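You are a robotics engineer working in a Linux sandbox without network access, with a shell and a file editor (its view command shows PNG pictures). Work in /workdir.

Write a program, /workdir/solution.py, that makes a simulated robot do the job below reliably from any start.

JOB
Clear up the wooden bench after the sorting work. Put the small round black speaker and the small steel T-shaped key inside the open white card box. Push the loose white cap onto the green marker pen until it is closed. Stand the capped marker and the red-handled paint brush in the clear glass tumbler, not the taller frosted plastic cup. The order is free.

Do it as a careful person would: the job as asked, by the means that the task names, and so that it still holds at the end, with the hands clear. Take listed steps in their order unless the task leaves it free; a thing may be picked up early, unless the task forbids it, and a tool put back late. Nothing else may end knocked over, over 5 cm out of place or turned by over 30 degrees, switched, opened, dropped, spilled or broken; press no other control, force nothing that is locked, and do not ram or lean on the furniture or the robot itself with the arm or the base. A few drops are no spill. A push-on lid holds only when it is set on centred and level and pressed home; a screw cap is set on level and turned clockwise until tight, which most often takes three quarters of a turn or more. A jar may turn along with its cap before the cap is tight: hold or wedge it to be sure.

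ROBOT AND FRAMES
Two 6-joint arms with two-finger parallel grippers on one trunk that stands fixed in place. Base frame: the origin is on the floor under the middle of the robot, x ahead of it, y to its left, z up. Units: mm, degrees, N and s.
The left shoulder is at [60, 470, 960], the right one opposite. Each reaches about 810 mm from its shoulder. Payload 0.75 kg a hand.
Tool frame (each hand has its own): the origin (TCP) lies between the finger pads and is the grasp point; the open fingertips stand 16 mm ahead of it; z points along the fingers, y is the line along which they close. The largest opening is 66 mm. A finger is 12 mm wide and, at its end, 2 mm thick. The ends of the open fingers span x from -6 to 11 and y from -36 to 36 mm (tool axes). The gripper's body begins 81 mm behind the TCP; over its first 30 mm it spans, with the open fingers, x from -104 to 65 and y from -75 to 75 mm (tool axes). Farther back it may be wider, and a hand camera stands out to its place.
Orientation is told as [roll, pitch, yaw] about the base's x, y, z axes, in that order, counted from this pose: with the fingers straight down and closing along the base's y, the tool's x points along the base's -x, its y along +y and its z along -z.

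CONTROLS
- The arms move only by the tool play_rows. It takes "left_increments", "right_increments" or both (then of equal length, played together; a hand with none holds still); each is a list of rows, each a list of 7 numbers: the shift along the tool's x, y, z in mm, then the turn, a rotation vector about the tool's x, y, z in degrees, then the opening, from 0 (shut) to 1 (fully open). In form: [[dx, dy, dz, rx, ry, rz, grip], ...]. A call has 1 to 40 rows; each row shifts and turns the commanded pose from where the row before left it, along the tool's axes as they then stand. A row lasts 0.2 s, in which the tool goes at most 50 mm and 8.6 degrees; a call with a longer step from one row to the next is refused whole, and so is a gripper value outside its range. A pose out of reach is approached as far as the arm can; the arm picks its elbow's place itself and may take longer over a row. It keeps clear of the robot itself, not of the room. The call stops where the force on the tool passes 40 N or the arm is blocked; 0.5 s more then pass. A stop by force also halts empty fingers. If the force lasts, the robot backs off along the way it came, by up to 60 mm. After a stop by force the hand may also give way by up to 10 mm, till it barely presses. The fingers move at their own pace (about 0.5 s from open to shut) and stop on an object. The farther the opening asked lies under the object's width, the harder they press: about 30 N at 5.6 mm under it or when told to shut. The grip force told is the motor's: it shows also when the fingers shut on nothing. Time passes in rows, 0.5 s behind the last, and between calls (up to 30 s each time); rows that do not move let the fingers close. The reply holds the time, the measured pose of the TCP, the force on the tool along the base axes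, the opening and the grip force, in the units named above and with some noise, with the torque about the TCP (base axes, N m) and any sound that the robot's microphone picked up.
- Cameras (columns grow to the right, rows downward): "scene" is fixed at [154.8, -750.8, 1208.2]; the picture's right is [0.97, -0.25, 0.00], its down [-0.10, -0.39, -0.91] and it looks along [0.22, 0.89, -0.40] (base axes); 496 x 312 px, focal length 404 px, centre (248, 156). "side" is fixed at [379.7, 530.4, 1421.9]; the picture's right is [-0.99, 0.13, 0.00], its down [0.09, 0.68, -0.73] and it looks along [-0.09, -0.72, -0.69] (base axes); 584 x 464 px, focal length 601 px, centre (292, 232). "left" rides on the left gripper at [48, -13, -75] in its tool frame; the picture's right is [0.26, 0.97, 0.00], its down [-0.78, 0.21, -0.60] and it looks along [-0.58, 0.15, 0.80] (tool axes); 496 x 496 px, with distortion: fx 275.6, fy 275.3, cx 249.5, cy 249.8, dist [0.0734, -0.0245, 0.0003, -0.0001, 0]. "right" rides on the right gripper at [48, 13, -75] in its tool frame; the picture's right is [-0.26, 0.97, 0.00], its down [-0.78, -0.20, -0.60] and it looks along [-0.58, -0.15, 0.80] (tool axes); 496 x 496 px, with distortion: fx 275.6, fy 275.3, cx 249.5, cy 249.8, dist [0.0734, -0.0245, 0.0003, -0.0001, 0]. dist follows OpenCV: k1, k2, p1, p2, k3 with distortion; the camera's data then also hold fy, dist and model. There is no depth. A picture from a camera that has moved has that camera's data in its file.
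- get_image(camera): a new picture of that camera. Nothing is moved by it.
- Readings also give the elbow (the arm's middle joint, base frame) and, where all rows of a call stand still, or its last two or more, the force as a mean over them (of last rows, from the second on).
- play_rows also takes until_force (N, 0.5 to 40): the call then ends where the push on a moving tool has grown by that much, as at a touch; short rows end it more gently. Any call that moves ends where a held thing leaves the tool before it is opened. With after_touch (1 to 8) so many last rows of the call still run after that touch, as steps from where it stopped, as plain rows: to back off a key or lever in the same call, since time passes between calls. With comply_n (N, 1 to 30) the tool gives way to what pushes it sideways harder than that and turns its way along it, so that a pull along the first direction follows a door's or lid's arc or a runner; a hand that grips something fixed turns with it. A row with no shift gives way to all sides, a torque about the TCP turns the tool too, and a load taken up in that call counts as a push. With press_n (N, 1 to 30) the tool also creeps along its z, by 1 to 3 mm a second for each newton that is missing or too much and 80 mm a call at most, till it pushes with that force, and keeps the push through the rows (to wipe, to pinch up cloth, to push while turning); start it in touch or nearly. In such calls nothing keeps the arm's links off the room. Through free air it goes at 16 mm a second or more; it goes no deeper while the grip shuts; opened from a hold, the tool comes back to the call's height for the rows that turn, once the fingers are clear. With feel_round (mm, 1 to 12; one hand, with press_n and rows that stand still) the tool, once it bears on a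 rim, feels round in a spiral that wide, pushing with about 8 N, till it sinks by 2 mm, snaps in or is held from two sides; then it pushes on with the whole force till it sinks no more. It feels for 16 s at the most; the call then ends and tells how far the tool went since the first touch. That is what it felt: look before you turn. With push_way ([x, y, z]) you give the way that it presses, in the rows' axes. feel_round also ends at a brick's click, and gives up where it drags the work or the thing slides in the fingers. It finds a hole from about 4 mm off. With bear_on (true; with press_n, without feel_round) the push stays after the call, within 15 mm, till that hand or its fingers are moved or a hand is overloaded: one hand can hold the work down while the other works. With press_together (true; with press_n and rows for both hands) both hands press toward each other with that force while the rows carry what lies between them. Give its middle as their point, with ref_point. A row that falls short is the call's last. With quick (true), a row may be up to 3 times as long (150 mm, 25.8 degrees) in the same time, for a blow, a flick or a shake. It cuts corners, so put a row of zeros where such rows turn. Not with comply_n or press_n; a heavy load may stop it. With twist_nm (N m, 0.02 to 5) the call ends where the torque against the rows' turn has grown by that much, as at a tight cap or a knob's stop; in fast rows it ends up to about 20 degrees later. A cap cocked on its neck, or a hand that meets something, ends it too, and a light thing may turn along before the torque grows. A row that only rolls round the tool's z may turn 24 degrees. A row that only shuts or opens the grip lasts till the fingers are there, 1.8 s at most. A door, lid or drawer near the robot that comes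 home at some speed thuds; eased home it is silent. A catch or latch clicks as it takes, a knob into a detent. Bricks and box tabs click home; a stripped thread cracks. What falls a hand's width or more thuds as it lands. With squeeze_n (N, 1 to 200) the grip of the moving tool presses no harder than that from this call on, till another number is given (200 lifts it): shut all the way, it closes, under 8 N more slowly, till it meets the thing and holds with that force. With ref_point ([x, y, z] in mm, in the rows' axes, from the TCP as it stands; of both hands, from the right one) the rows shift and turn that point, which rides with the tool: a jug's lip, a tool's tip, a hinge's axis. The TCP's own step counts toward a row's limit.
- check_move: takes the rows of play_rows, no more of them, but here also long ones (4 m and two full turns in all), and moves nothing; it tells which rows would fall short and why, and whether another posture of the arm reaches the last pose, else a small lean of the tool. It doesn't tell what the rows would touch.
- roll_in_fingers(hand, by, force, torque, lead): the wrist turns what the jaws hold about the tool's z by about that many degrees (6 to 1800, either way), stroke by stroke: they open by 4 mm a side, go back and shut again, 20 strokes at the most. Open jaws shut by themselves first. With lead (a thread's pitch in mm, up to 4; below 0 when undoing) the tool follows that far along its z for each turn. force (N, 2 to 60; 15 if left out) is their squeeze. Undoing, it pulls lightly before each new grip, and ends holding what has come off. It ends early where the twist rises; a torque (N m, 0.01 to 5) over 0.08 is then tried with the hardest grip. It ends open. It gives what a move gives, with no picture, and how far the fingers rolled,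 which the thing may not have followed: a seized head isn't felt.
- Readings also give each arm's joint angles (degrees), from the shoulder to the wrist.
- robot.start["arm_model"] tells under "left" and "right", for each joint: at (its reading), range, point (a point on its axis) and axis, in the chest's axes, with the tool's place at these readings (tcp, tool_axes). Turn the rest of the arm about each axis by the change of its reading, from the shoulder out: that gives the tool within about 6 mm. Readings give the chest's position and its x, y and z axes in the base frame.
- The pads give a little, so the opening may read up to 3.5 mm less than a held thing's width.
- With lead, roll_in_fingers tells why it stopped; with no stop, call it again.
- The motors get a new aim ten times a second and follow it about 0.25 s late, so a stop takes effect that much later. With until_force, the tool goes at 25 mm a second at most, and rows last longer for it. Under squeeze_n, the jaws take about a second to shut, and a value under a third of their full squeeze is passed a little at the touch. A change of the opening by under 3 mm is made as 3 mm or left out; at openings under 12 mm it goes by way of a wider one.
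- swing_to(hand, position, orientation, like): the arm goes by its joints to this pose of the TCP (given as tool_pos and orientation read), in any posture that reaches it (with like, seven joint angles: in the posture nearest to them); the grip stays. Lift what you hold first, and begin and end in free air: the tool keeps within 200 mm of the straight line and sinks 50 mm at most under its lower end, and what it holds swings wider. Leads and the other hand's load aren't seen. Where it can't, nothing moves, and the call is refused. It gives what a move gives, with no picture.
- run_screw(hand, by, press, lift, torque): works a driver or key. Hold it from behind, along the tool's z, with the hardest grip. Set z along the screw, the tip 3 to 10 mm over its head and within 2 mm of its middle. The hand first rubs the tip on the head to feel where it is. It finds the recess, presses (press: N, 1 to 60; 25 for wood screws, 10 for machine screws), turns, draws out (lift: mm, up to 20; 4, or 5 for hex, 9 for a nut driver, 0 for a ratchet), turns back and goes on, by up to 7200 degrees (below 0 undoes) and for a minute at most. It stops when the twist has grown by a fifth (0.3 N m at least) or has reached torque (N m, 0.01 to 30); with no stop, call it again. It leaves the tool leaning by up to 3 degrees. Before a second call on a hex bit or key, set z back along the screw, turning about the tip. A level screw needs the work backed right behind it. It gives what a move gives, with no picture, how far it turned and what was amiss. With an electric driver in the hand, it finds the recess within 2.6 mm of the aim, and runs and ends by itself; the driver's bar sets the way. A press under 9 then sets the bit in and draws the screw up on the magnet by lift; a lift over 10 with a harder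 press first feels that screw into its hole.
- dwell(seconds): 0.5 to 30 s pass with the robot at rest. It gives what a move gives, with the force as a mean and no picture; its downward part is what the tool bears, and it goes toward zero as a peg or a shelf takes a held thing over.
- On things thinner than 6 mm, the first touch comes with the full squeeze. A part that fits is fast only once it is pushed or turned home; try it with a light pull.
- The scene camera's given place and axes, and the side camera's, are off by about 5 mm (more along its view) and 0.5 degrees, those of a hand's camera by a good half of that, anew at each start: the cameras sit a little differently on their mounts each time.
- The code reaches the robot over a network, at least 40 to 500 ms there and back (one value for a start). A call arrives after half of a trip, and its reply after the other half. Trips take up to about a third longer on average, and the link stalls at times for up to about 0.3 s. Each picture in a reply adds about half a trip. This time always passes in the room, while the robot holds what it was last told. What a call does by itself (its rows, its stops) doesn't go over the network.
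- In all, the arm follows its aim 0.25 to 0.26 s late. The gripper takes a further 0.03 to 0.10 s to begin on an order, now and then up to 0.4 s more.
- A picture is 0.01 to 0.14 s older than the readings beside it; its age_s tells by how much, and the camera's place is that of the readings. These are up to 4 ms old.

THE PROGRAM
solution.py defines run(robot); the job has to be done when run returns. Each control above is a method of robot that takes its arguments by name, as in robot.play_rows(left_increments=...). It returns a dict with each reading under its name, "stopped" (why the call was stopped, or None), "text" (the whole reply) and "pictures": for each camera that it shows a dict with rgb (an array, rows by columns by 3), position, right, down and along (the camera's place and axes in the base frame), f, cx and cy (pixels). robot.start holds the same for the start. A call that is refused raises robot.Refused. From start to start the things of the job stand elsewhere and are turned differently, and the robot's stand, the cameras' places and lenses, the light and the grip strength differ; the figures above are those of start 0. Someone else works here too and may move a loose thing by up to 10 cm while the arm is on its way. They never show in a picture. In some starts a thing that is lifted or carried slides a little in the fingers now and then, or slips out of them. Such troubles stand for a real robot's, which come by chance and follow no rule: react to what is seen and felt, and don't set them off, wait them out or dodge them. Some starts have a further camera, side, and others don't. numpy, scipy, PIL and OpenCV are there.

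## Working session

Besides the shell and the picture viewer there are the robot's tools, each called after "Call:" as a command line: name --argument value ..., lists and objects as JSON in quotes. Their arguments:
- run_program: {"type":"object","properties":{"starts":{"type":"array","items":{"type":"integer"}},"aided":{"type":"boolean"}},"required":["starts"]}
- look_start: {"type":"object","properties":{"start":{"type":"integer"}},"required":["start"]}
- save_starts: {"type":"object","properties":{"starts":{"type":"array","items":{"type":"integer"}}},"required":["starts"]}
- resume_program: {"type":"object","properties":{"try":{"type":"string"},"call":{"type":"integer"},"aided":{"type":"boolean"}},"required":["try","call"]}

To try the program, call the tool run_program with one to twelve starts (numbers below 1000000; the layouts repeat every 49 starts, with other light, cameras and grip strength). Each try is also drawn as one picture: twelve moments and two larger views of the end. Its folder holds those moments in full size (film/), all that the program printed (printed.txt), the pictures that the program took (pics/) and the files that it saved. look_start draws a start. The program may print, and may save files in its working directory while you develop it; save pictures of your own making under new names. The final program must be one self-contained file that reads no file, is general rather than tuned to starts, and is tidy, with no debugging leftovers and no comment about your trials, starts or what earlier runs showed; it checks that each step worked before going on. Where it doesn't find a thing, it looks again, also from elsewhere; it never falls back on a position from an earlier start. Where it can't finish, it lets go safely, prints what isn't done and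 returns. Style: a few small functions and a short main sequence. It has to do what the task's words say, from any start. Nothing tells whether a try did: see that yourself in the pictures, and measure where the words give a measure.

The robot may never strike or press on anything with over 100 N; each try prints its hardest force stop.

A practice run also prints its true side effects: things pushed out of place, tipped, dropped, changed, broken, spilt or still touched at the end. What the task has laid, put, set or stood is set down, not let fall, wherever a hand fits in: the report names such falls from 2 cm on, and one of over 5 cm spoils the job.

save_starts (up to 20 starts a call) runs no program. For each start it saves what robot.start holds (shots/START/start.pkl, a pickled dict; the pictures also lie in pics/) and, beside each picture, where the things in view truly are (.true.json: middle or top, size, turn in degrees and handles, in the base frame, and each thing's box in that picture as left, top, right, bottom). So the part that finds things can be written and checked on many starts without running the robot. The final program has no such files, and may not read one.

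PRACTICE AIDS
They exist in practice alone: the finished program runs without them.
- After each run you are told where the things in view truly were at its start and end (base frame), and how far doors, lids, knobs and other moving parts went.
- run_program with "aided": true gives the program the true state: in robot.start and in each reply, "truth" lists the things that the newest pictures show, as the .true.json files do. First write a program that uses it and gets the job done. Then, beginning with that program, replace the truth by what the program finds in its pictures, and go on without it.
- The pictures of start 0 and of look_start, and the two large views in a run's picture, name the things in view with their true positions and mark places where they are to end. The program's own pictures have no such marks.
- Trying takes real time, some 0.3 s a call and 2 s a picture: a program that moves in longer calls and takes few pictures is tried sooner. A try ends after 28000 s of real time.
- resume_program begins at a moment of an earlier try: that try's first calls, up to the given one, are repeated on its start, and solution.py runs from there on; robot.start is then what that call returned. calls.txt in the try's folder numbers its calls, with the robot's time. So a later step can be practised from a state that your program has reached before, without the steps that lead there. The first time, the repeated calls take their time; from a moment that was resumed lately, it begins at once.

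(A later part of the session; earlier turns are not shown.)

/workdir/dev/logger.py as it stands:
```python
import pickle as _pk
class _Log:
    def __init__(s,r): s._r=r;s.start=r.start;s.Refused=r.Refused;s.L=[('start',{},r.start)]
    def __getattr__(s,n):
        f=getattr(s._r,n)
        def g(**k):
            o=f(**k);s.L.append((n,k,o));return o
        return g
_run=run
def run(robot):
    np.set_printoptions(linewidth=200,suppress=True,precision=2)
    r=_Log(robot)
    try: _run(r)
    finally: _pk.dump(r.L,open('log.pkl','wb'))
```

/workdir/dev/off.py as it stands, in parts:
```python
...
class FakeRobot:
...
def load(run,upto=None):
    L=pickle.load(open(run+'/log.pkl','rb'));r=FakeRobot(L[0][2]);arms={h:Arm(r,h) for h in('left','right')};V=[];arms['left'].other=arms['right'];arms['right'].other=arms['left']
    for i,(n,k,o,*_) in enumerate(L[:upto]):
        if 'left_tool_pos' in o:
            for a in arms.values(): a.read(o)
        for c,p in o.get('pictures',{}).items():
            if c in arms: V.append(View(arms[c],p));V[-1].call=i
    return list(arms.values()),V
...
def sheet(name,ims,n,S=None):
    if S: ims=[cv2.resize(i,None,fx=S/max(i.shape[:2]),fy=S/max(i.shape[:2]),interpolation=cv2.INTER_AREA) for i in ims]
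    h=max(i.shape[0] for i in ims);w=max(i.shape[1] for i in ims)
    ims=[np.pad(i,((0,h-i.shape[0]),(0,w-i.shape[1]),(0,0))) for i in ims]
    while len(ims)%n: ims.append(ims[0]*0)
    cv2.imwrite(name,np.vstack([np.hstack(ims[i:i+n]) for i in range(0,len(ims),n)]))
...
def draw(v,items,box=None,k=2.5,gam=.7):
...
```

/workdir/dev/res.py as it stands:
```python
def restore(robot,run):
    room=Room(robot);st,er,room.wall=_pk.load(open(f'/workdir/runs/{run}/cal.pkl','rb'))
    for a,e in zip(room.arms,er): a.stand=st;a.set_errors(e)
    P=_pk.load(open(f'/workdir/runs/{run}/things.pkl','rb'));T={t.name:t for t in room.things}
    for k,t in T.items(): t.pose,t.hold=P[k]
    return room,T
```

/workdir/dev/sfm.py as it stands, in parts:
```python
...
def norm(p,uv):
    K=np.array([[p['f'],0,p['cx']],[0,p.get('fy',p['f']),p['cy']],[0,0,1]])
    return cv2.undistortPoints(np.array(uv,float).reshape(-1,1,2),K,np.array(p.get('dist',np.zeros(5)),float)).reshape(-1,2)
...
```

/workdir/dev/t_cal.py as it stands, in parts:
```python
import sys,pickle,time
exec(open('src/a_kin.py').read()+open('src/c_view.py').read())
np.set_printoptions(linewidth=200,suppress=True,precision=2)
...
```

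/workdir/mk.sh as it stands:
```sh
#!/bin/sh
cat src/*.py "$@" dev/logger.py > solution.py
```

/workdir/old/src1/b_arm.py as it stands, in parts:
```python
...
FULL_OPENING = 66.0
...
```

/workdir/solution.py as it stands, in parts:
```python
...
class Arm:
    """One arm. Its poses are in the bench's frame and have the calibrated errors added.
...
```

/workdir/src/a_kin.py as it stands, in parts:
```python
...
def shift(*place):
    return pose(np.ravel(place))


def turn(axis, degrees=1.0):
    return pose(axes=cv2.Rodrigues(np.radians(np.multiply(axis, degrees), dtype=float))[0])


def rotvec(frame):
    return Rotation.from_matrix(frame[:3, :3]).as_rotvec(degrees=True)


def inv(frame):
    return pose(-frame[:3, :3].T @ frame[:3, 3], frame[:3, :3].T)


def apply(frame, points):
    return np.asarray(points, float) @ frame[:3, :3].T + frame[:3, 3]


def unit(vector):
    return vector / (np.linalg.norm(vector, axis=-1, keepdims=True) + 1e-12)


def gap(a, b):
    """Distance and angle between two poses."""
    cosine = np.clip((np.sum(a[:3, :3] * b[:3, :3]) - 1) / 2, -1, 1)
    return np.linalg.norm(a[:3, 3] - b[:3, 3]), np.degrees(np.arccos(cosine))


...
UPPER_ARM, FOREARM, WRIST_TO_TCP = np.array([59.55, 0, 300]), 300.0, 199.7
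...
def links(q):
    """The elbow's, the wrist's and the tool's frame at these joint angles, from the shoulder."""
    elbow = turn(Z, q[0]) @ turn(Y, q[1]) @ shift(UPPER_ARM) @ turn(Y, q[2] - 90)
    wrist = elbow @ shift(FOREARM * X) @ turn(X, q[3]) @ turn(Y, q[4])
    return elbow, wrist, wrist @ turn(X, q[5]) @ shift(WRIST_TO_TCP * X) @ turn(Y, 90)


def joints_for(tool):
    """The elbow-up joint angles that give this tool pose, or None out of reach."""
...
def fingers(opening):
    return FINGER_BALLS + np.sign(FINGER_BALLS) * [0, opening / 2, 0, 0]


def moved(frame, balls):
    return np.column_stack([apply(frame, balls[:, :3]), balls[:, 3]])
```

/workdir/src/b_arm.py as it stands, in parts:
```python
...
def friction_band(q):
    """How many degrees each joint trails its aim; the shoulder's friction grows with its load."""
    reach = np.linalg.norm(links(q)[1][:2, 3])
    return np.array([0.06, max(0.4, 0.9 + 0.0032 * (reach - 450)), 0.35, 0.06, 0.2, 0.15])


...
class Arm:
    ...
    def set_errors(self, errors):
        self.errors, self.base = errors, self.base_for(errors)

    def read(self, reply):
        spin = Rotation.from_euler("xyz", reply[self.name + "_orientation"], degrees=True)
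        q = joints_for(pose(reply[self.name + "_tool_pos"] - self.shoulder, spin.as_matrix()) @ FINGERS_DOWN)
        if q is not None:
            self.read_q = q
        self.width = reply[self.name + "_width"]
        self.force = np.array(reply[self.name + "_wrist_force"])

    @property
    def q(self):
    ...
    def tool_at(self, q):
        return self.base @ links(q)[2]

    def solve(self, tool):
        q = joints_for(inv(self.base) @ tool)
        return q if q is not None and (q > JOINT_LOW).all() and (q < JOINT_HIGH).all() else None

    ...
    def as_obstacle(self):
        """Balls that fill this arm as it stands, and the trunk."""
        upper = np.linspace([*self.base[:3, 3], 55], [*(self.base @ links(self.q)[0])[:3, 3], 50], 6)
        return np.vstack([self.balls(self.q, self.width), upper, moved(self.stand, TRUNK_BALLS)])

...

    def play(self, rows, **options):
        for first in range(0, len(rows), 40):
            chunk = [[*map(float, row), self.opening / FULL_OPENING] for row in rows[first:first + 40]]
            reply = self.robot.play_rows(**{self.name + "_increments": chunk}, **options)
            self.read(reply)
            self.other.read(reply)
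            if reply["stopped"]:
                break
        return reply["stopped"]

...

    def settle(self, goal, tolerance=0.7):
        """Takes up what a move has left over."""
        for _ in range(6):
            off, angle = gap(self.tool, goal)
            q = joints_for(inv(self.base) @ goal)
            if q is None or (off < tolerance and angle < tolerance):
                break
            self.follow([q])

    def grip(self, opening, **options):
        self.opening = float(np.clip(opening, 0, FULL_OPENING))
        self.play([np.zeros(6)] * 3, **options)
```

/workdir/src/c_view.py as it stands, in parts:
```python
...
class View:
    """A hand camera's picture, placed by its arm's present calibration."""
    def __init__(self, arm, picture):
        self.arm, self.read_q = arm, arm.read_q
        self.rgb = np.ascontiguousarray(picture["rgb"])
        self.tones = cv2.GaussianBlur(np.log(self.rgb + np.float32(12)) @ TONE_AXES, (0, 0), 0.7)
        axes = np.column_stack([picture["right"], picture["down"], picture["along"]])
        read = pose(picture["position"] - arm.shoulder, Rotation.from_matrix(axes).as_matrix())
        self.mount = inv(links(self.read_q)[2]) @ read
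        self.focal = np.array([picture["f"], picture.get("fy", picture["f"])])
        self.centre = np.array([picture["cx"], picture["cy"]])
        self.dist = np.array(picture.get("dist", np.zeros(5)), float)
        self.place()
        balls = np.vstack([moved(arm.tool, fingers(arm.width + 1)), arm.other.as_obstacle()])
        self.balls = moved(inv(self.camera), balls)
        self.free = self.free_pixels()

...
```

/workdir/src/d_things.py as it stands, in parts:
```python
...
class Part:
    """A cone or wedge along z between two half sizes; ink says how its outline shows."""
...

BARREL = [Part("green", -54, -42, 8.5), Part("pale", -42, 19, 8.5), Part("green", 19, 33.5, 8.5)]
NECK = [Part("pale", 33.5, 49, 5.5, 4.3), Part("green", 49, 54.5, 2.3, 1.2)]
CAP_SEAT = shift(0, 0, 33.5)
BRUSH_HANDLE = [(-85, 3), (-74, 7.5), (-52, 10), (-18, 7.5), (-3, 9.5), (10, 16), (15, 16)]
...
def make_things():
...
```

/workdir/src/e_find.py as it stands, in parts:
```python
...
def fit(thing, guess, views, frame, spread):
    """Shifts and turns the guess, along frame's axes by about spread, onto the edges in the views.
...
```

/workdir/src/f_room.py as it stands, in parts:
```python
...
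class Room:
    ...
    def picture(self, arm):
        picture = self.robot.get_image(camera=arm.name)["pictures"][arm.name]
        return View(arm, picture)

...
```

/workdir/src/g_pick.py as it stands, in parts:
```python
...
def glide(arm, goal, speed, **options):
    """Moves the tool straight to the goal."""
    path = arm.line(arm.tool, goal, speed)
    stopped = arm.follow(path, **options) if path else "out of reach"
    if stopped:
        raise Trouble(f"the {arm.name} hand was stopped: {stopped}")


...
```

View /workdir/start0/pics/000_side.png

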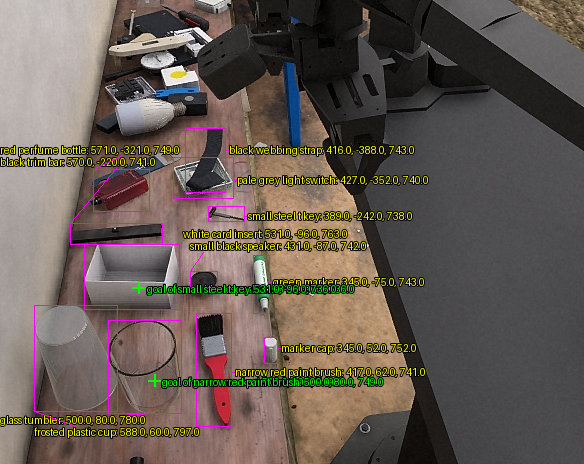

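```bash
cd /workdir; python - <<'E'
import re
p='src/d_things.py';s=open(p).read()
s=s.replace('''BARREL = [Part("green", -54, -42, 8.5), Part("pale", -42, 19, 8.5), Part("green", 19, 33.5, 8.5)]
NECK = [Part("pale", 33.5, 49, 5.5, 4.3), Part("green", 49, 54.5, 2.3, 1.2)]
CAP_SEAT = shift(0, 0, 33.5)''','''BARREL = [Part("green", -53.5, -41.5, 8.5), Part("pale", -41.5, 16, 8.5), Part("green", 16, 30.5, 8.5)]
NECK = [Part("pale", 30.5, 47.5, 5.5, 3.8), Part("green", 47.5, 54.5, 1.8, 0.9)]
CAP_SEAT = shift(0, 0, 31)''')
open(p,'w').write(s)
p='src/b_arm.py';s=open(p).read()
a=s.index('    def play(self');b=s.index('    def settle(')
s=s[:a]+'''    def aims_for(self, path):
        """The aims that take the joints along this path, each led by its friction."""
        stops = np.vstack([self.read_q, np.array(path) - self.errors[:6]])
        aims, lead, band = [self.read_q + self.lead], self.lead, friction_band(path[-1])
        for before, after in zip(stops, stops[1:]):
            lead = np.where(np.abs(after - before) > 0.02, np.sign(after - before) * band, lead)
            aims.append(after + lead)
        return aims + aims[-1:], lead, stops[-2]

    def follow(self, path, other_path=None, **options):
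        """Runs along joint angles, the other arm too if it has a path; tells why it stopped."""
        plans = {arm: arm.aims_for(way) for arm, way in ((self, path), (self.other, other_path)) if way}
        stopped = steer({arm: plan[0] for arm, plan in plans.items()}, **options)
        for arm, (aims, lead, last_but_one) in plans.items():
            dragged, band = (arm.read_q - last_but_one) * np.sign(lead) > 0.03, friction_band(aims[-1])
            arm.lead = np.where(dragged, lead, np.clip(aims[-1] - arm.read_q, -band, band)) * (not stopped)
        return stopped

'''+s[b:]
s=s.replace('''        self.play([np.zeros(6)] * 3, **options)
''','''        return steer({self: [self.q] * 4}, **options)


def steer(aims, **options):
    """Plays the rows that take each arm's aim through its joint angles; tells why they stopped."""
    rows = {}
    for arm, stops in aims.items():
        tools = [links(q)[2] for q in stops]
        steps = [inv(a) @ b for a, b in zip(tools, tools[1:])]
        rows[arm.name + "_increments"] = [np.r_[step[:3, 3], rotvec(step), arm.opening / FULL_OPENING].tolist()
                                          for step in steps]
    for first in range(0, len(steps), 40):
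        reply = arm.robot.play_rows(**{name: some[first:first + 40] for name, some in rows.items()}, **options)
        arm.read(reply)
        arm.other.read(reply)
        if reply["stopped"]:
            return reply["stopped"]
''')
s=s.replace('''        self.force = np.array(reply[self.name + "_wrist_force"])
''','''        self.force = np.array(reply[self.name + "_wrist_force"])
        self.reply = reply
''')
open(p,'w').write(s)
p='src/c_view.py';s=open(p).read()
s=s.replace('''        balls = np.vstack([moved(arm.tool, fingers(arm.width + 1)), arm.other.as_obstacle()])
''','''        own = fingers(arm.width + 1)
        own[:, 1] -= 0.06 * np.sign(own[:, 1]) * np.minimum(own[:, 2], 0)
        balls = np.vstack([moved(arm.tool, own), arm.other.as_obstacle()])
''')
open(p,'w').write(s)
E
cat > dev/t_hold.py <<'E'
exec(open('dev/off.py').read())
run='runs/009_start2'
arms,V=load(run)
st,er,wall=pickle.load(open(run+'/cal.pkl','rb'))
P=pickle.load(open(run+'/things.pkl','rb'));T={t.name:t for t in make_things()}
L=pickle.load(open(run+'/log.pkl','rb'))
for a,e in zip(arms,er): a.stand=st;a.set_errors(e)
vs=[]
for i,(n,k,o) in enumerate(L):
    if 'left_tool_pos' in o:
        for a in arms: a.read(o)
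    if n=='get_image' and i>=96 and len(vs)<2:
        c=k['camera'];vs.append(View(arms[c=='right'],o['pictures'][c]));tools=[a.tool for a in arms]
items=[]
for tool,n in zip(tools,('cap','marker')):
    for rep in range(4):
        t=time.time()
        at,q=fit(T[n],tool@P[n][1],vs,tool,[2,1,2,1,3,1]);d=inv(tool)@at@inv(P[n][1]);print(n,round(q,2),d[:3,3],rotvec(d),time.time()-t)
    items.append((T[n],at,(0,255,255)))
print((inv(items[1][1]@CAP_SEAT)@items[0][1])[:3])
sheet('v/a.png',[draw(v,items,k=3) for v in vs],2,700)
E
python dev/t_hold.py
```

```text
cap 0.59 [-0.31  0.33  0.27] [-1.07 -0.92 -0.44] 0.011313676834106445
cap 0.59 [-0.38  0.37  0.4 ] [-0.58 -0.62  0.1 ] 0.00998830795288086
cap 0.58 [-0.33  0.25  0.25] [-0.95 -1.03  0.3 ] 0.009818315505981445
cap 0.59 [-0.43  0.32  0.39] [-0.71 -0.54  0.04] 0.009818792343139648
marker 0.46 [-0.67 -1.36  1.4 ] [-0.47 -0.25  0.81] 0.022861242294311523
marker 0.46 [-0.39 -1.37  1.46] [ 0.48 -0.22  0.84] 0.021987199783325195
marker 0.47 [-0.58 -1.59  1.46] [-0.41 -0.44  0.4 ] 0.021946430206298828
marker 0.47 [-0.22 -1.49  1.43] [ 0.64 -0.34  0.7 ] 0.021704435348510742
[[ 0.9   0.44  0.03  3.1 ]
 [-0.44  0.9   0.    2.21]
 [-0.02 -0.02  1.   42.49]]
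```

View /workdir/v/a.png

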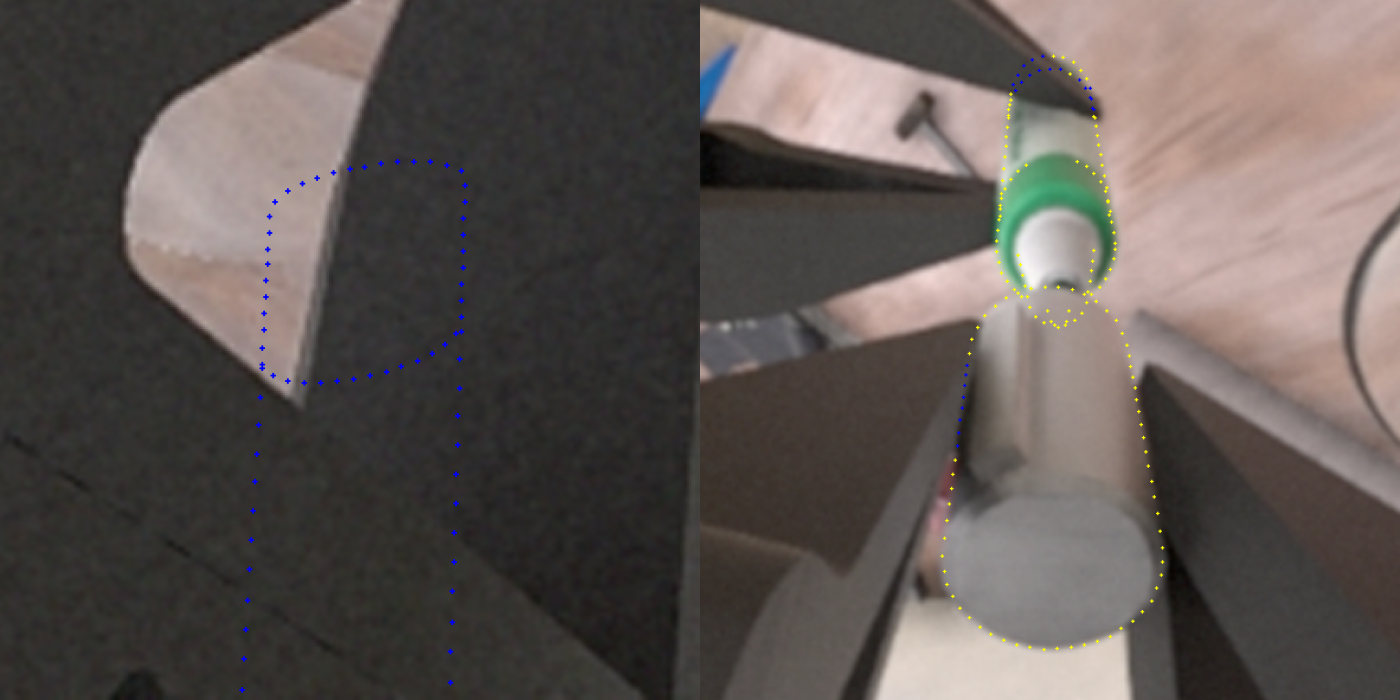

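```bash
cd /workdir; grep -n get_image runs/009_start2/calls.txt | sed -n '32,38p'; sed -i 's/i>=96/i>=99/' dev/t_hold.py; python dev/t_hold.py
```

```text
84:84 245.4 s get_image
93:93 255.6 s get_image
96:96 259.6 s get_image
99:99 274.3 s get_image
100:100 274.5 s get_image
103:103 278.1 s get_image
111:111 286.3 s get_image
cap 0.65 [ 0.6  -0.01 -1.02] [-1.2  -2.39 -0.81] 0.012671470642089844
cap 0.64 [ 0.83 -0.07 -1.17] [-1.07 -2.43  0.75] 0.01135873794555664
cap 0.64 [ 0.54  0.06 -0.87] [-0.78 -2.02 -0.24] 0.011305570602416992
cap 0.64 [ 0.58  0.05 -0.91] [-0.92 -1.97  0.24] 0.011168241500854492
marker 0.46 [-0.73 -0.76  1.48] [ 1.29 -0.52  0.1 ] 0.03145480155944824
marker 0.46 [-0.7  -1.05  1.69] [-0.24 -0.85  0.08] 0.028100013732910156
marker 0.46 [-0.62 -0.88  1.66] [ 0.9  -0.71 -0.  ] 0.027795791625976562
marker 0.46 [-0.7  -0.8   1.51] [ 1.38 -0.33 -0.03] 0.02747821807861328
[[ 0.9   0.43  0.04  1.77]
 [-0.44  0.9   0.01  2.49]
 [-0.03 -0.02  1.   43.31]]
```

View /workdir/v/a.png

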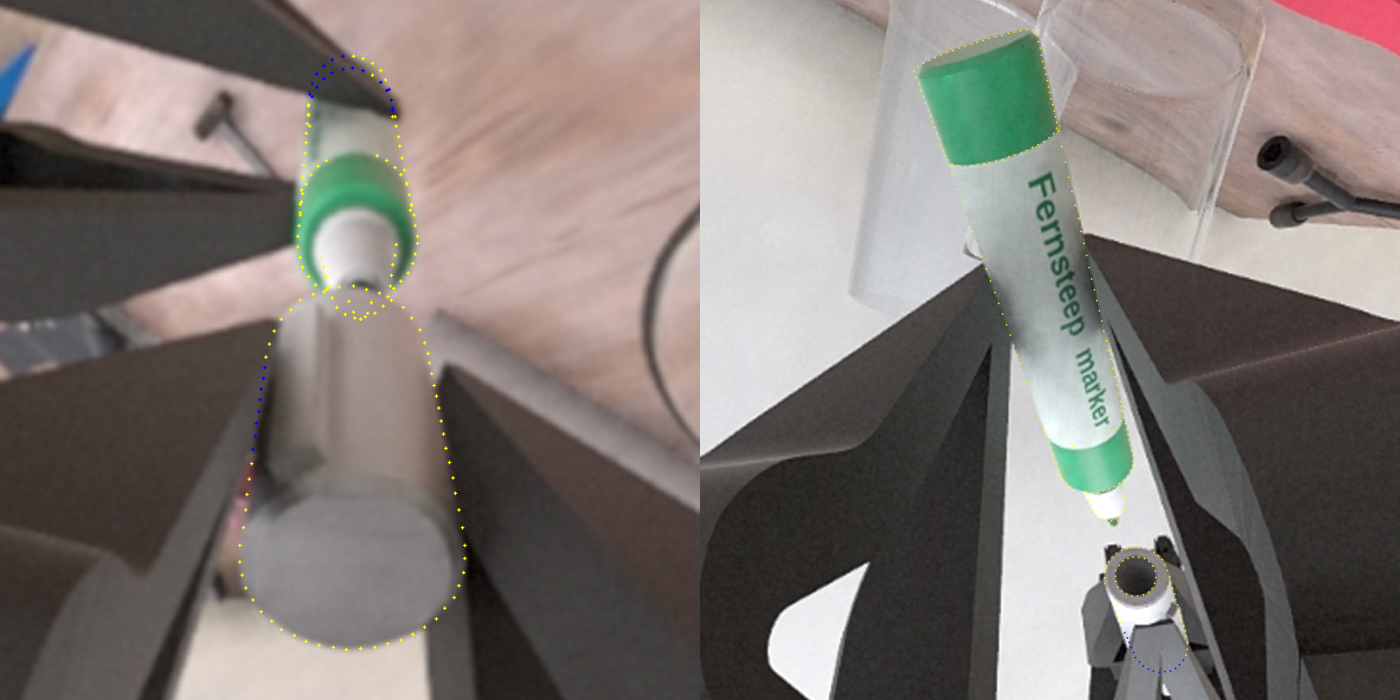

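```bash
cd /workdir; cat > src/h_mate.py <<'E'
# ---------------------------------------------------------------- capping the marker

NECK_END = 47.5 * Z
STIFFNESS = np.array([140, 280, 265, 1e4, 1e4, 1e4])  # N m / rad


def held_at(arm):
    return arm.tool @ arm.load.hold


def neck_in_cap(marker_arm, cap_arm):
    """The end of the marker's neck in the frame of the cap, whose z points inward from its mouth."""
    return apply(inv(held_at(cap_arm)) @ held_at(marker_arm), NECK_END)


def sight_joint(room, marker_arm, cap_arm):
    """Measures with both cameras how marker and cap sit in the fingers."""
    views = [room.picture(marker_arm), room.picture(cap_arm)]
    for arm, point, (own, across) in ((marker_arm, NECK_END, views), (cap_arm, np.zeros(3), views[::-1])):
        at, support = fit(arm.load, held_at(arm), [own], arm.tool, [2, 0.7, 2, 0.7, 3, 0.7])
        seen, s2 = fit(arm.load, at, [across], shift(apply(at, point)), [1.5, 1.5, 1.5, 0, 0, 0])
        ends = np.array([apply(at, point), apply(seen, point)])
        rays = unit(ends - [own.eye, across.eye])
        off_ray = 1.01 * np.eye(3) - rays[:, :, None] * rays[:, None]
        true = np.linalg.solve(off_ray.sum(0), (off_ray @ ends[..., None]).sum(0))[:, 0]
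        print(' ', arm.load.name, round(support, 2), round(s2, 2), np.round(gap(at, held_at(arm)), 1), ends[1] - ends[0], true - ends[0])
        arm.load.hold = inv(arm.tool) @ shift(true - ends[0]) @ at


def nudge(marker_arm, cap_arm, depth):
    """Brings the neck onto the cap's axis at this depth by the wrists, which hardly stick."""
    arms = marker_arm, cap_arm
    neck = apply(held_at(marker_arm), NECK_END)
    wrists = [apply(arm.tool, -WRIST_TO_TCP * Z) for arm in arms]
    run = np.vstack([np.cross(np.eye(3), neck - wrists[0]), np.cross(np.eye(3), wrists[1] - neck)]).T
    spins = np.degrees(np.linalg.pinv(run) @ (apply(held_at(cap_arm), depth * Z) - neck)).reshape(2, 3)
    paths = [[joints_for(inv(arm.base) @ shift(wrist) @ turn(spin, share) @ shift(-wrist) @ arm.tool)
              for share in (0.5, 1)] for arm, wrist, spin in zip(arms, wrists, spins)]
    return marker_arm.follow(*paths)


def yielding(arm, point, force):
    """How far the soft joints' aims must lead for the hand to push with this force at that point."""
    carried = apply(inv(arm.tool), point)
    runs = [apply(arm.tool_at(arm.q + step), carried) - point for step in np.degrees(np.eye(6) * 0.001)]
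    return np.degrees(np.array(runs) @ force / STIFFNESS)


def squeeze(marker_arm, cap_arm, force):
    """Presses marker and cap together along their axis, and lets up again."""
    mouth = held_at(cap_arm)
    aims = {arm: np.linspace(arm.q, arm.q + yielding(arm, mouth[:3, 3], way * force * mouth[:3, 2]), 9)
            for arm, way in ((marker_arm, 1), (cap_arm, -1))}
    stopped = steer({arm: [*stops, *stops[[-1] * 3]] for arm, stops in aims.items()})
    print('push', force, stopped, neck_in_cap(marker_arm, cap_arm), [(a.q - s[0], a.force) for a, s in aims.items()], marker_arm.reply.get('sound'), marker_arm.reply['text'][-100:] if 0 else '')
    if not stopped:
        steer({arm: np.linspace(stops[-1], arm.q, 6) for arm, stops in aims.items()})
    marker_arm.lead = cap_arm.lead = np.zeros(6)


E
cat > dev/exp7.py <<'E'
def run(robot):
    room,T=restore(robot,'009_start2');L,R=room.arms;cap,mk=T['cap'],T['marker'];L.load=cap;R.load=mk;L.opening=R.opening=0
    sight_joint(room,R,L);e=neck_in_cap(R,L);print(e)
    glide(L,held_at(L)@shift(e+13*Z)@inv(cap.hold),4);print(neck_in_cap(R,L))
    nudge(R,L,-12);print(neck_in_cap(R,L))
    sight_joint(room,R,L);print(neck_in_cap(R,L))
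    for d in (-10,-6,-2,1,4):
        print(d,nudge(R,L,d),neck_in_cap(R,L))
    sight_joint(room,R,L);print(neck_in_cap(R,L))
    for f in (15,24,32):
        squeeze(R,L,f);print(neck_in_cap(R,L),L.force,R.force)
        sight_joint(room,R,L);print(neck_in_cap(R,L))
E
./mk.sh dev/res.py dev/exp7.py
```

```text
(no output)
```

Call:
resume_program --try "009_start2" --call 98

```text
start 2: the program ran to its end; ended at 301 s after 25 calls; force stops 0; side effects: green marker is still touched; green marker/cap is still touched; picture: runs/011_start2/film.png
truly, at the start (base frame, mm): small black speaker middle [425.0, -202.0, 742.0], turned -122.0 degrees; white card insert top [612.0, -65.0, 736.0], turned 30.0 degrees; small steel t key middle [476.0, -84.0, 738.0], turned -178.0 degrees; green marker middle [395.0, -25.0, 743.0], turned 0.0 degrees; glass tumbler middle [550.0, 130.0, 780.0], turned -90.0 degrees; narrow red paint brush middle [475.0, 170.0, 741.0], turned 110.0 degrees; marker cap middle [395.0, 102.0, 752.0], turned -90.0 degrees; frosted plastic cup middle [638.0, 110.0, 797.0], turned -90.0 degrees; black three-way socket wrench middle [565.0, 285.0, 742.0], turned -90.0 degrees; pale grey light switch middle [477.0, -302.0, 740.0], turned -73.0 degrees; black webbing strap middle [466.0, -338.0, 743.0], its own corners [[464.0, -465.0, 735.0], [456.0, -305.0, 747.0], [437.0, -282.0, 741.0], [434.0, -458.0, 735.0]], 88% lying open; white card insert middle [612.0, -65.0, 763.0], turned 30.0 degrees
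truly, at the end (base frame, mm): small black speaker middle [425.0, -202.0, 742.0], turned -122.0 degrees; white card insert top [612.0, -65.0, 736.0], turned 30.0 degrees; small steel t key middle [476.0, -84.0, 738.0], turned -178.0 degrees; green marker middle [469.0, 96.0, 861.0], turned 20.0 degrees; glass tumbler middle [550.0, 130.0, 780.0], turned -90.0 degrees; narrow red paint brush middle [475.0, 170.0, 741.0], turned 110.0 degrees; marker cap middle [471.0, 126.0, 907.0], turned -20.0 degrees; frosted plastic cup middle [638.0, 110.0, 797.0], turned -90.0 degrees; white card insert middle [612.0, -65.0, 763.0], turned 30.0 degrees; black three-way socket wrench middle [565.0, 285.0, 742.0], turned -90.0 degrees; black trim bar middle [620.0, -170.0, 741.0], turned 0.0 degrees; pale grey light switch middle [477.0, -302.0, 740.0], turned -73.0 degrees; red perfume bottle middle [621.0, -271.0, 749.0], turned 35.0 degrees; black webbing strap middle [466.0, -338.0, 743.0], its own corners [[464.0, -465.0, 735.0], [456.0, -305.0, 747.0], [437.0, -282.0, 741.0], [434.0, -458.0, 735.0]], 88% lying open
  marker 0.39 0.43 [3.4 2.1] [-0.93  0.16  1.52] [-0.65 -1.03  0.07]
  cap 0.58 0.73 [0.9 1.4] [-1.29 -0.39 -0.66] [-0.23  0.86  0.31]
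[ -0.95  -2.05 -26.37]
[  6.94   1.16 -20.88]
[  1.35   1.7  -12.3 ]
  marker 0.46 0.42 [1.4 0.4] [-0.6  -1.91  0.01] [-0.72 -1.14 -0.09]
  cap 0.58 0.64 [0.8 0.8] [-1.07  0.07 -0.51] [-0.24  0.92  0.3 ]
[  1.53   2.03 -12.75]
-10 None [  0.76  -0.27 -10.85]
-6 None [ 1.02  0.39 -6.16]
-2 None [-0.39  2.16 -1.12]
1 None [-0.07 -0.6  -0.25]
4 None [-0.2   0.85  4.02]
  marker 0.5 0.26 [1.5 0.5] [-1.81 -1.87  1.58] [-1.43 -2.2  -0.01]
  cap 0.69 0.32 [1.6 3.3] [-2.62  0.88  3.22] [-1.03  3.33  3.43]
[-2.27  0.41 -0.12]
push 15 None [-1.76  0.31  7.41] [(array([ 0.32,  0.03, -0.3 ,  0.33,  0.12,  0.85]), array([-0.1, -2.5, -9.4])), (array([-0.45,  0.36,  0.08, -0.22, -0.09,  0.31]), array([12.1,  4.8,  9.5]))] None 
[-1.66 -0.22  6.63] [-12.4   5.1   0. ] [-0.2 -2.6  0.7]
  marker 0.46 0.27 [1.  2.5] [-0.36 -0.21  1.28] [-0.16 -0.35  0.51]
  cap 0.67 0.31 [3.7 3.6] [-1.44  0.97  2.39] [-0.65  2.18  2.24]
[-2.14  2.56  7.14]
push 24 None [-1.5   0.92 10.98] [(array([ 0.28,  0.  , -0.15,  0.82,  0.3 ,  1.55]), array([ -4.1, -12.6, -12.7])), (array([-0.48,  0.15, -0.06, -0.12, -0.1 , -0.01]), array([-2.3, 18.3, 14.8]))] None 
[-1.65  0.44  9.92] [-15.7   7.2  -0.4] [ -6.1 -11.9   4.5]
  marker 0.49 0.29 [0.8 1.4] [-0.14 -0.82  0.01] [-0.19 -0.27  0.05]
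  cap 0.65 0.28 [1.3 1.6] [-1.06  0.68  2.09] [-0.52  1.53  1.78]
[-2.04  2.08  7.31]
push 32 None [-1.35  0.77 21.02] [(array([ 0.58,  0.01, -0.8 ,  1.76,  0.18,  0.42]), array([ -3. , -15.5, -17. ])), (array([-0.96,  0.67, -0.14,  0.06, -0.08,  0.46]), array([ 7.7, 18. , 17.3]))] None 
[-1.58  0.26 21.19] [-5.6  5.   3.2] [-1.  -1.5  1.4]
  marker 0.47 0.31 [4.6 0.5] [-0.19 -0.95  0.19] [-0.21 -0.29  0.15]
  cap 0.64 0.4 [6.9 3. ] [-3.42  1.18  3.6 ] [-1.35  3.7   3.74]
[-2.03  1.13  4.75]
```

```bash
cd /workdir; ls runs/011_start2/pics; python - <<'E'
import cv2,glob,numpy as np,pickle
fs=sorted(glob.glob('runs/011_start2/pics/*.png'))
R=[f for f in fs if 'right' in f][-6:];L=[f for f in fs if 'left' in f][-6:]
def crop(f,c,h=60): 
    im=cv2.imread(f)[c[1]-h:c[1]+h,c[0]-h:c[0]+h];return cv2.resize(im,(300,300),interpolation=cv2.INTER_CUBIC)
cv2.imwrite('v/a.png',np.vstack([np.hstack([crop(f,(290,375)) for f in R]),np.hstack([crop(f,(260,190),80) for f in L])]))
for n,k,o in pickle.load(open('runs/011_start2/log.pkl','rb'))[-4:-2]: print(o['text'])
E
```

```text
127_right.json
127_right.png
128_left.json
128_left.png
131_right.json
131_right.png
132_left.json
132_left.png
139_right.json
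139_right.png
140_left.json
140_left.png
143_right.json
143_right.png
144_left.json
144_left.png
147_right.json
147_right.png
148_left.json
148_left.png
152_right.json
152_right.png
153_left.json
153_left.png
clock: 298.4
left_tool_pos: [477.3, 124.3, 910.4]
left_orientation: [-36.3, -30.7, -46.6]
left_wrist_force: [7.7, 18.0, 17.3]
left_mean force: [4.84, 19.18, 16.47]
left_torque: [0.63, -0.12, -0.18]
left_width: 15.7
left_gripper_force: 32.6
left_joint angles: [24.6, 34.4, 0.0, 80.2, 51.2, 64.2, -55.3]
left_elbow: [259.1, 379.1, 1173.9]
right_tool_pos: [466.1, 82.4, 851.3]
right_orientation: [-43.4, -59.3, 73.9]
right_wrist_force: [-3.0, -15.5, -17.0]
right_mean force: [-7.71, -23.61, -16.25]
right_torque: [0.04, 0.4, -0.27]
right_width: 15.4
right_gripper_force: 32.9
right_joint angles: [63.0, 53.7, 0.0, 69.5, -99.8, 34.4, 95.2]
right_elbow: [186.1, -223.0, 1090.0]
left joints allow a turn about the tool's z of: [120.0, -230.0]
right joints allow a turn about the tool's z of: [80.0, -270.0]
chest position: [0.0, 0.1, 960.0]
chest axes: [[1.0, 0.0, 0.0], [0.0, 1.0, 0.0], [0.0, 0.0, 1.0]]
clock: 300.0
left_tool_pos: [478.7, 123.2, 910.6]
left_orientation: [-36.2, -30.9, -46.6]
left_wrist_force: [-5.6, 5.0, 3.2]
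left_torque: [0.22, 0.19, -0.32]
left_width: 15.7
left_gripper_force: 32.8
left_joint angles: [24.7, 34.6, 0.0, 79.8, 51.3, 64.2, -55.4]
left_elbow: [259.1, 379.0, 1173.0]
right_tool_pos: [468.0, 81.3, 851.6]
right_orientation: [-43.4, -59.4, 73.8]
right_wrist_force: [-1.0, -1.5, 1.4]
right_torque: [0.0, 0.13, -0.21]
right_width: 15.4
right_gripper_force: 33.3
right_joint angles: [62.8, 53.7, 0.0, 69.5, -100.0, 34.4, 95.3]
right_elbow: [186.9, -223.9, 1090.0]
left joints allow a turn about the tool's z of: [120.0, -230.0]
right joints allow a turn about the tool's z of: [80.0, -270.0]
chest position: [0.0, 0.1, 960.0]
chest axes: [[1.0, 0.0, 0.0], [0.0, 1.0, 0.0], [0.0, 0.0, 1.0]]
```

View /workdir/v/a.png

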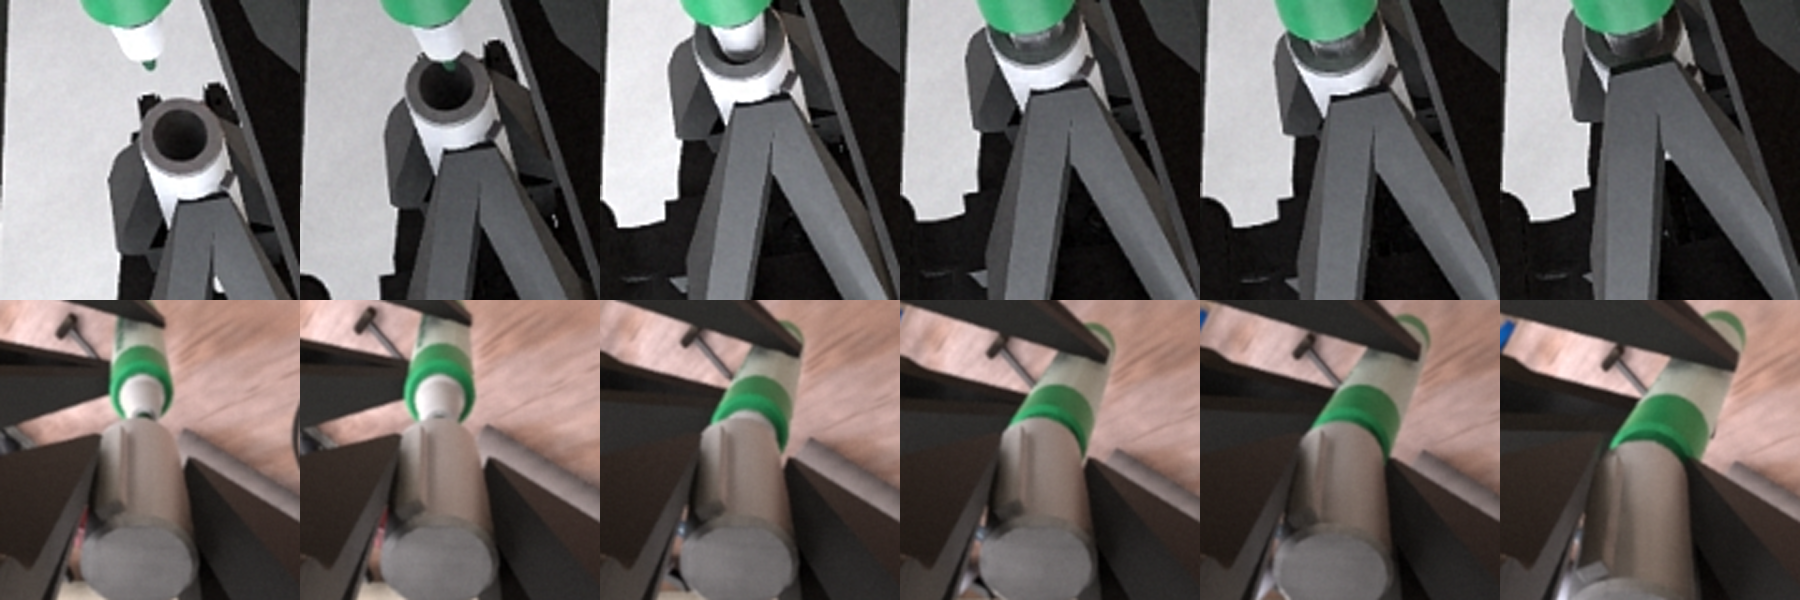

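```bash
cd /workdir; cat > dev/an5.py <<'E'
exec(open('dev/off.py').read())
L=pickle.load(open(sys.argv[1]+'/log.pkl','rb'));r=FakeRobot(L[0][2]);A=[Arm(r,h) for h in('left','right')]
cmd=[links(a.read_q)[2] for a in A];q0=[a.read_q for a in A];c0=list(q0)
for n,k,o in L[1:]:
    if n!='play_rows': continue
    for i,a in enumerate(A):
        a.read(o)
        rows=k.get(a.name+'_increments')
        if not rows: continue
        for row in rows: cmd[i]=cmd[i]@shift(row[:3])@turn(row[3:6])
        c=joints_for(cmd[i])
        print(a.name[0],'dc',c-c0[i],'dq',a.read_q-q0[i],'c-q',c-a.read_q,[x for x in o if 'sound' in x or 'hear' in x]);c0[i]=c;q0[i]=a.read_q
E
python dev/an5.py runs/011_start2
```

```text
l dc [-1.08  2.62 -1.21 -0.43 -1.38 -0.24] dq [-0.81  0.66 -0.9  -0.56 -1.16 -0.3 ] c-q [-0.27  1.96 -0.31  0.13 -0.22  0.06] []
l dc [ 0.   -0.    0.    0.81  0.96 -0.32] dq [-0.16 -0.   -0.16  0.98  0.42 -0.58] c-q [-0.11  1.96 -0.15 -0.04  0.32  0.32] []
r dc [ 0.   -0.    0.   -4.67  0.38  4.16] dq [ 0.   -0.03  0.55 -5.9  -0.08  5.24] c-q [-0.    0.03 -0.55  1.23  0.46 -1.08] []
l dc [ 0.    0.    0.   -0.17  0.57  0.02] dq [ 0.04  0.22 -0.17 -0.24  0.78  0.07] c-q [-0.15  1.75  0.02  0.03  0.11  0.26] []
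r dc [ 0.   -0.    0.   -1.45  0.12  1.27] dq [ 0.03  0.08 -0.08 -0.74  0.15  0.78] c-q [-0.03 -0.05 -0.47  0.51  0.43 -0.59] []
l dc [-0.    0.   -0.   -0.12  0.25  0.35] dq [-0.03  0.02 -0.04 -0.03  0.29  0.19] c-q [-0.12  1.73  0.06 -0.06  0.08  0.42] []
r dc [ 0.   -0.    0.   -2.38 -0.54  1.97] dq [ 0.02  0.05 -0.03 -2.3  -0.31  1.8 ] c-q [-0.04 -0.09 -0.44  0.43  0.2  -0.42] []
l dc [-0.    0.    0.   -0.12  0.37  0.05] dq [-0.02  0.02 -0.06  0.01  0.01 -0.04] c-q [-0.11  1.71  0.12 -0.19  0.44  0.51] []
r dc [-0.    0.    0.   -2.1  -0.    1.77] dq [ 0.01 -0.02  0.11 -2.86  0.03  2.52] c-q [-0.05 -0.07 -0.56  1.19  0.17 -1.18] []
l dc [-0.   -0.    0.   -0.41  0.67  0.17] dq [ 0.18  0.22 -0.22 -0.66  1.35  0.38] c-q [-0.29  1.49  0.34  0.06 -0.24  0.3 ] []
r dc [ 0.    0.   -0.   -1.1   0.01  0.93] dq [ 0.04 -0.    0.08 -0.86  0.02  0.92] c-q [-0.09 -0.07 -0.63  0.95  0.16 -1.17] []
l dc [ 0.    0.   -0.   -0.27  0.26  0.11] dq [-0.01 -0.    0.01 -0.15 -0.05  0.05] c-q [-0.28  1.49  0.33 -0.06  0.06  0.36] []
r dc [ 0.   -0.    0.   -2.15 -0.13  1.76] dq [-0.03  0.04 -0.07 -2.11 -0.03  1.36] c-q [-0.06 -0.11 -0.56  0.91  0.06 -0.78] []
l dc [-2.03  1.26  0.27 -0.16  0.17 -0.05] dq [-0.45  0.36  0.08 -0.22 -0.09  0.31] c-q [-1.86  2.39  0.53  0.01  0.33  0.01] []
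r dc [ 0.92 -1.94 -1.31 -0.19  0.14  0.07] dq [ 0.32  0.03 -0.3   0.33  0.12  0.85] c-q [ 0.53 -2.08 -1.56  0.39  0.08 -1.56] []
l dc [ 1.57 -0.88 -0.27 -0.1  -0.24  0.35] dq [-0.07  0.02  0.11  0.1   0.03 -0.05] c-q [-0.22  1.49  0.15 -0.2   0.06  0.41] []
r dc [-0.61  1.96  0.98  0.55 -0.02  0.73] dq [ 0.05  0.01  0.19  0.13  0.04 -0.06] c-q [-0.13 -0.13 -0.77  0.81  0.02 -0.76] []
l dc [-3.27  1.93  0.29 -0.22  0.29 -0.1 ] dq [-0.48  0.15 -0.06 -0.12 -0.1  -0.01] c-q [-3.01  3.27  0.51 -0.3   0.44  0.33] []
r dc [ 1.78 -3.02 -2.06 -0.3   0.21  0.1 ] dq [ 0.28  0.   -0.15  0.82  0.3   1.55] c-q [ 1.37 -3.16 -2.68 -0.31 -0.06 -2.21] []
l dc [ 2.79 -1.75 -0.45  0.09 -0.35  0.06] dq [ 0.1   0.07 -0.15 -0.11  0.2  -0.2 ] c-q [-0.32  1.45  0.21 -0.09 -0.11  0.59] []
r dc [-1.51  3.01  1.88  1.16  0.07  1.39] dq [-0.06  0.01 -0.06  0.32 -0.06 -0.02] c-q [-0.08 -0.16 -0.74  0.54  0.07 -0.8 ] []
l dc [-4.24  2.62  0.41 -0.27  0.38 -0.13] dq [-0.96  0.67 -0.14  0.06 -0.08  0.46] c-q [-3.6   3.4   0.76 -0.43  0.34 -0.  ] []
r dc [ 2.39 -4.06 -2.72 -0.42  0.27  0.17] dq [ 0.58  0.01 -0.8   1.76  0.18  0.42] c-q [ 1.73 -4.22 -2.65 -1.65  0.16 -1.05] []
l dc [ 3.27 -1.89 -0.73  0.29 -0.37  0.55] dq [-0.05  0.19 -0.36 -0.03 -0.1  -0.03] c-q [-0.28  1.32  0.39 -0.11  0.07  0.58] []
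r dc [-1.85  4.03  1.89  2.21 -0.1   0.18] dq [-0.21 -0.02  0.02 -0.22 -0.09  0.21] c-q [ 0.09 -0.18 -0.78  0.78  0.14 -1.08] []
```

```bash
cd /workdir; cat > dev/exp7.py <<'E'
def aligned(marker_arm,cap_arm,depth):
    neck=held_at(marker_arm)@shift(NECK_END-depth*Z);now=inv(neck)@held_at(cap_arm)
    return neck@turn(Z,np.degrees(np.arctan2(now[1,0],now[0,0])))@inv(cap_arm.load.hold)
def state(R,L):
    m=inv(held_at(L))@held_at(R);return np.r_[neck_in_cap(R,L),np.degrees(m[:2,2])].round(1)
def run(robot):
    room,T=restore(robot,'009_start2');L,R=room.arms;cap,mk=T['cap'],T['marker'];L.load=cap;R.load=mk;L.opening=R.opening=0
    sight_joint(room,R,L)
    glide(L,aligned(R,L,-45),8);glide(L,aligned(R,L,-14),6);print(state(R,L))
    sight_joint(room,R,L);print(state(R,L))
    for k in range(16):
        e=neck_in_cap(R,L)
        if e[2]>4: break
        if np.hypot(*e[:2])>1 and k%3<2: nudge(R,L,e[2]);print('n',state(R,L))
        else: glide(L,shift(-4*held_at(L)[:3,2])@L.tool,4);print('a',state(R,L))
    for f in (14,19,24,28):
        squeeze(R,L,f);print(state(R,L))
        vs=[room.picture(R),room.picture(L)]
        for a,v in zip((R,L),vs):
            at,q=fit(a.load,held_at(a),[v],a.tool,[2,.7,2,.7,3,.7]);d=inv(held_at(a))@at;print(q,d[:3,3],rotvec(d))
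E
python - <<'E'
p='/workdir/src/h_mate.py';s=open(p).read()
a=s.index("    print('push'");b=s.index("    if not stopped:")
s=s[:a]+"    print('push', force, stopped, neck_in_cap(marker_arm, cap_arm), [round(np.linalg.norm(a.reply.get(a.name+'_mean force',a.force))) for a in aims], [l for l in marker_arm.reply['text'].split('\\n') if not l.startswith(('left','right','chest','clock'))])\n"+s[b:]
open(p,'w').write(s)
E
./mk.sh dev/res.py dev/exp7.py
cat > dev/joint.py <<'E'
import cv2,glob,numpy as np,sys
fs=sorted(glob.glob(sys.argv[1]+'/pics/*.png'));n=int(sys.argv[2]) if len(sys.argv)>2 else 6
R=[f for f in fs if 'right' in f][-n:];L=[f for f in fs if 'left' in f][-n:]
def crop(f,c,h=60): 
    im=cv2.imread(f)[c[1]-h:c[1]+h,c[0]-h:c[0]+h];return cv2.resize(im,(240,240),interpolation=cv2.INTER_CUBIC)
cv2.imwrite('v/a.png',np.vstack([np.hstack([crop(f,(290,375)) for f in R]),np.hstack([crop(f,(260,190),80) for f in L])]))
E
```

```text
(no output)
```

Call:
resume_program --try "009_start2" --call 98

```text
start 2: the program ran to its end; ended at 310 s after 30 calls; force stops 0; side effects: green marker is still touched; green marker/cap is still touched; picture: runs/012_start2/film.png
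truly, at the start (base frame, mm): small black speaker middle [425.0, -202.0, 742.0], turned -122.0 degrees; white card insert top [612.0, -65.0, 736.0], turned 30.0 degrees; small steel t key middle [476.0, -84.0, 738.0], turned -178.0 degrees; green marker middle [395.0, -25.0, 743.0], turned 0.0 degrees; glass tumbler middle [550.0, 130.0, 780.0], turned -90.0 degrees; narrow red paint brush middle [475.0, 170.0, 741.0], turned 110.0 degrees; marker cap middle [395.0, 102.0, 752.0], turned -90.0 degrees; frosted plastic cup middle [638.0, 110.0, 797.0], turned -90.0 degrees; black three-way socket wrench middle [565.0, 285.0, 742.0], turned -90.0 degrees; pale grey light switch middle [477.0, -302.0, 740.0], turned -73.0 degrees; black webbing strap middle [466.0, -338.0, 743.0], its own corners [[464.0, -465.0, 735.0], [456.0, -305.0, 747.0], [437.0, -282.0, 741.0], [434.0, -458.0, 735.0]], 88% lying open; white card insert middle [612.0, -65.0, 763.0], turned 30.0 degrees
truly, at the end (base frame, mm): small black speaker middle [425.0, -202.0, 742.0], turned -122.0 degrees; white card insert top [612.0, -65.0, 736.0], turned 30.0 degrees; small steel t key middle [476.0, -84.0, 738.0], turned -178.0 degrees; green marker middle [467.0, 81.0, 839.0], turned 16.0 degrees; glass tumbler middle [550.0, 130.0, 780.0], turned -90.0 degrees; narrow red paint brush middle [475.0, 170.0, 741.0], turned 110.0 degrees; marker cap middle [474.0, 112.0, 880.0], turned -17.0 degrees; frosted plastic cup middle [638.0, 110.0, 797.0], turned -90.0 degrees; white card insert middle [612.0, -65.0, 763.0], turned 30.0 degrees; black three-way socket wrench middle [565.0, 285.0, 742.0], turned -90.0 degrees; black trim bar middle [620.0, -170.0, 741.0], turned 0.0 degrees; pale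 grey light switch middle [477.0, -302.0, 740.0], turned -73.0 degrees; red perfume bottle middle [621.0, -271.0, 749.0], turned 35.0 degrees; black webbing strap middle [466.0, -338.0, 743.0], its own corners [[464.0, -465.0, 735.0], [456.0, -305.0, 747.0], [437.0, -282.0, 741.0], [434.0, -458.0, 735.0]], 88% lying open; blue bottle opener middle [596.0, -343.0, 736.0], turned -150.0 degrees
truly, parts that move: perfume bottle sprayer slides from 0 (shut) to 2 (open) mm: -0 at the start, -0 to -0 on the way, -0 at the end
  marker 0.39 0.4 [3.4 2.1] [-0.95  0.22  1.56] [-0.66 -1.04  0.06]
  cap 0.56 0.74 [2.9 1.5] [-1.76 -0.38 -0.57] [-0.36  1.3   0.62]
[ -0.7   1.7 -15.8  -0.1  -0.3]
  marker 0.42 0.41 [1.3 0.6] [-1.1   0.28  1.17] [-0.8  -1.07 -0.17]
  cap 0.56 0.75 [1.3 0.5] [-1.84 -0.15 -0.1 ] [-0.43  1.45  0.88]
[ -0.9   2.1 -16.3  -0.1  -0.5]
n [ -0.5   0.4 -15.   -0.1  -0.2]
a [ -0.4   0.8 -14.   -0.2  -0. ]
a [  0.1  -0.3 -10.6  -0.1   0.1]
a [ 0.1 -0.2 -6.2 -0.1  0.1]
a [ 0.4 -0.5 -2.4 -0.1  0.2]
a [ 1.  -0.1 -0.6 -0.2 -0.2]
n [ 0.6  0.5  0.  -0.7 -0.2]
a [-0.1  1.6  5.3 -0.6  0. ]
push 14 None [ 0.11  0.66 11.5 ] [22, 18] []
[-0.1  0.6 11.  -0.1 -0.3]
0.3810990161393033 [ 0.02 -0.83  1.02] [-0.77  0.26 -0.28]
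0.7021374997608811 [-0.6  -0.71 -0.75] [-0.36  0.19  0.22]
push 19 None [ 0.09  0.81 11.88] [22, 25] []
[-0.3  0.7 10.8 -0.4 -1.8]
0.3883649309886707 [ 0.18 -0.98  0.95] [-0.61  0.14 -0.19]
0.6962661364178594 [-0.68 -0.57 -1.27] [ 0.44 -0.53 -0.24]
push 24 None [ 0.25 -0.54 13.85] [34, 26] ['heard: snap']
[ 0.5 -0.8 13.8 -1.3 -2.4]
0.4441486774042614 [ 0.19  0.85 -0.  ] [-2.58  0.06  0.11]
0.7111729018837837 [0.18 0.09 0.26] [ 1.   -1.46 -0.07]
push 28 None [ 2.82 -1.92 28.2 ] [36, 25] []
[ 2.2 -2.4 27.9 -2.4 -2.9]
0.4456967274068509 [ 0.2   1.74 -1.65] [-4.01 -0.07  0.12]
0.5684977180199451 [ 2.46  1.19 -1.56] [ 0.02 -1.35  0.16]
```

```bash
cd /workdir; python dev/joint.py runs/012_start2; python - <<'E'
import pickle
for n,k,o in pickle.load(open('runs/012_start2/log.pkl','rb')):
    if 'snap' in o.get('text',''): print({a:b for a,b in o.items() if a not in('text','pictures') and not a.startswith(('left','right','chest'))})
E
```

```text
{'stopped': None, 'clock': 303.0, 'heard': 'snap'}
```

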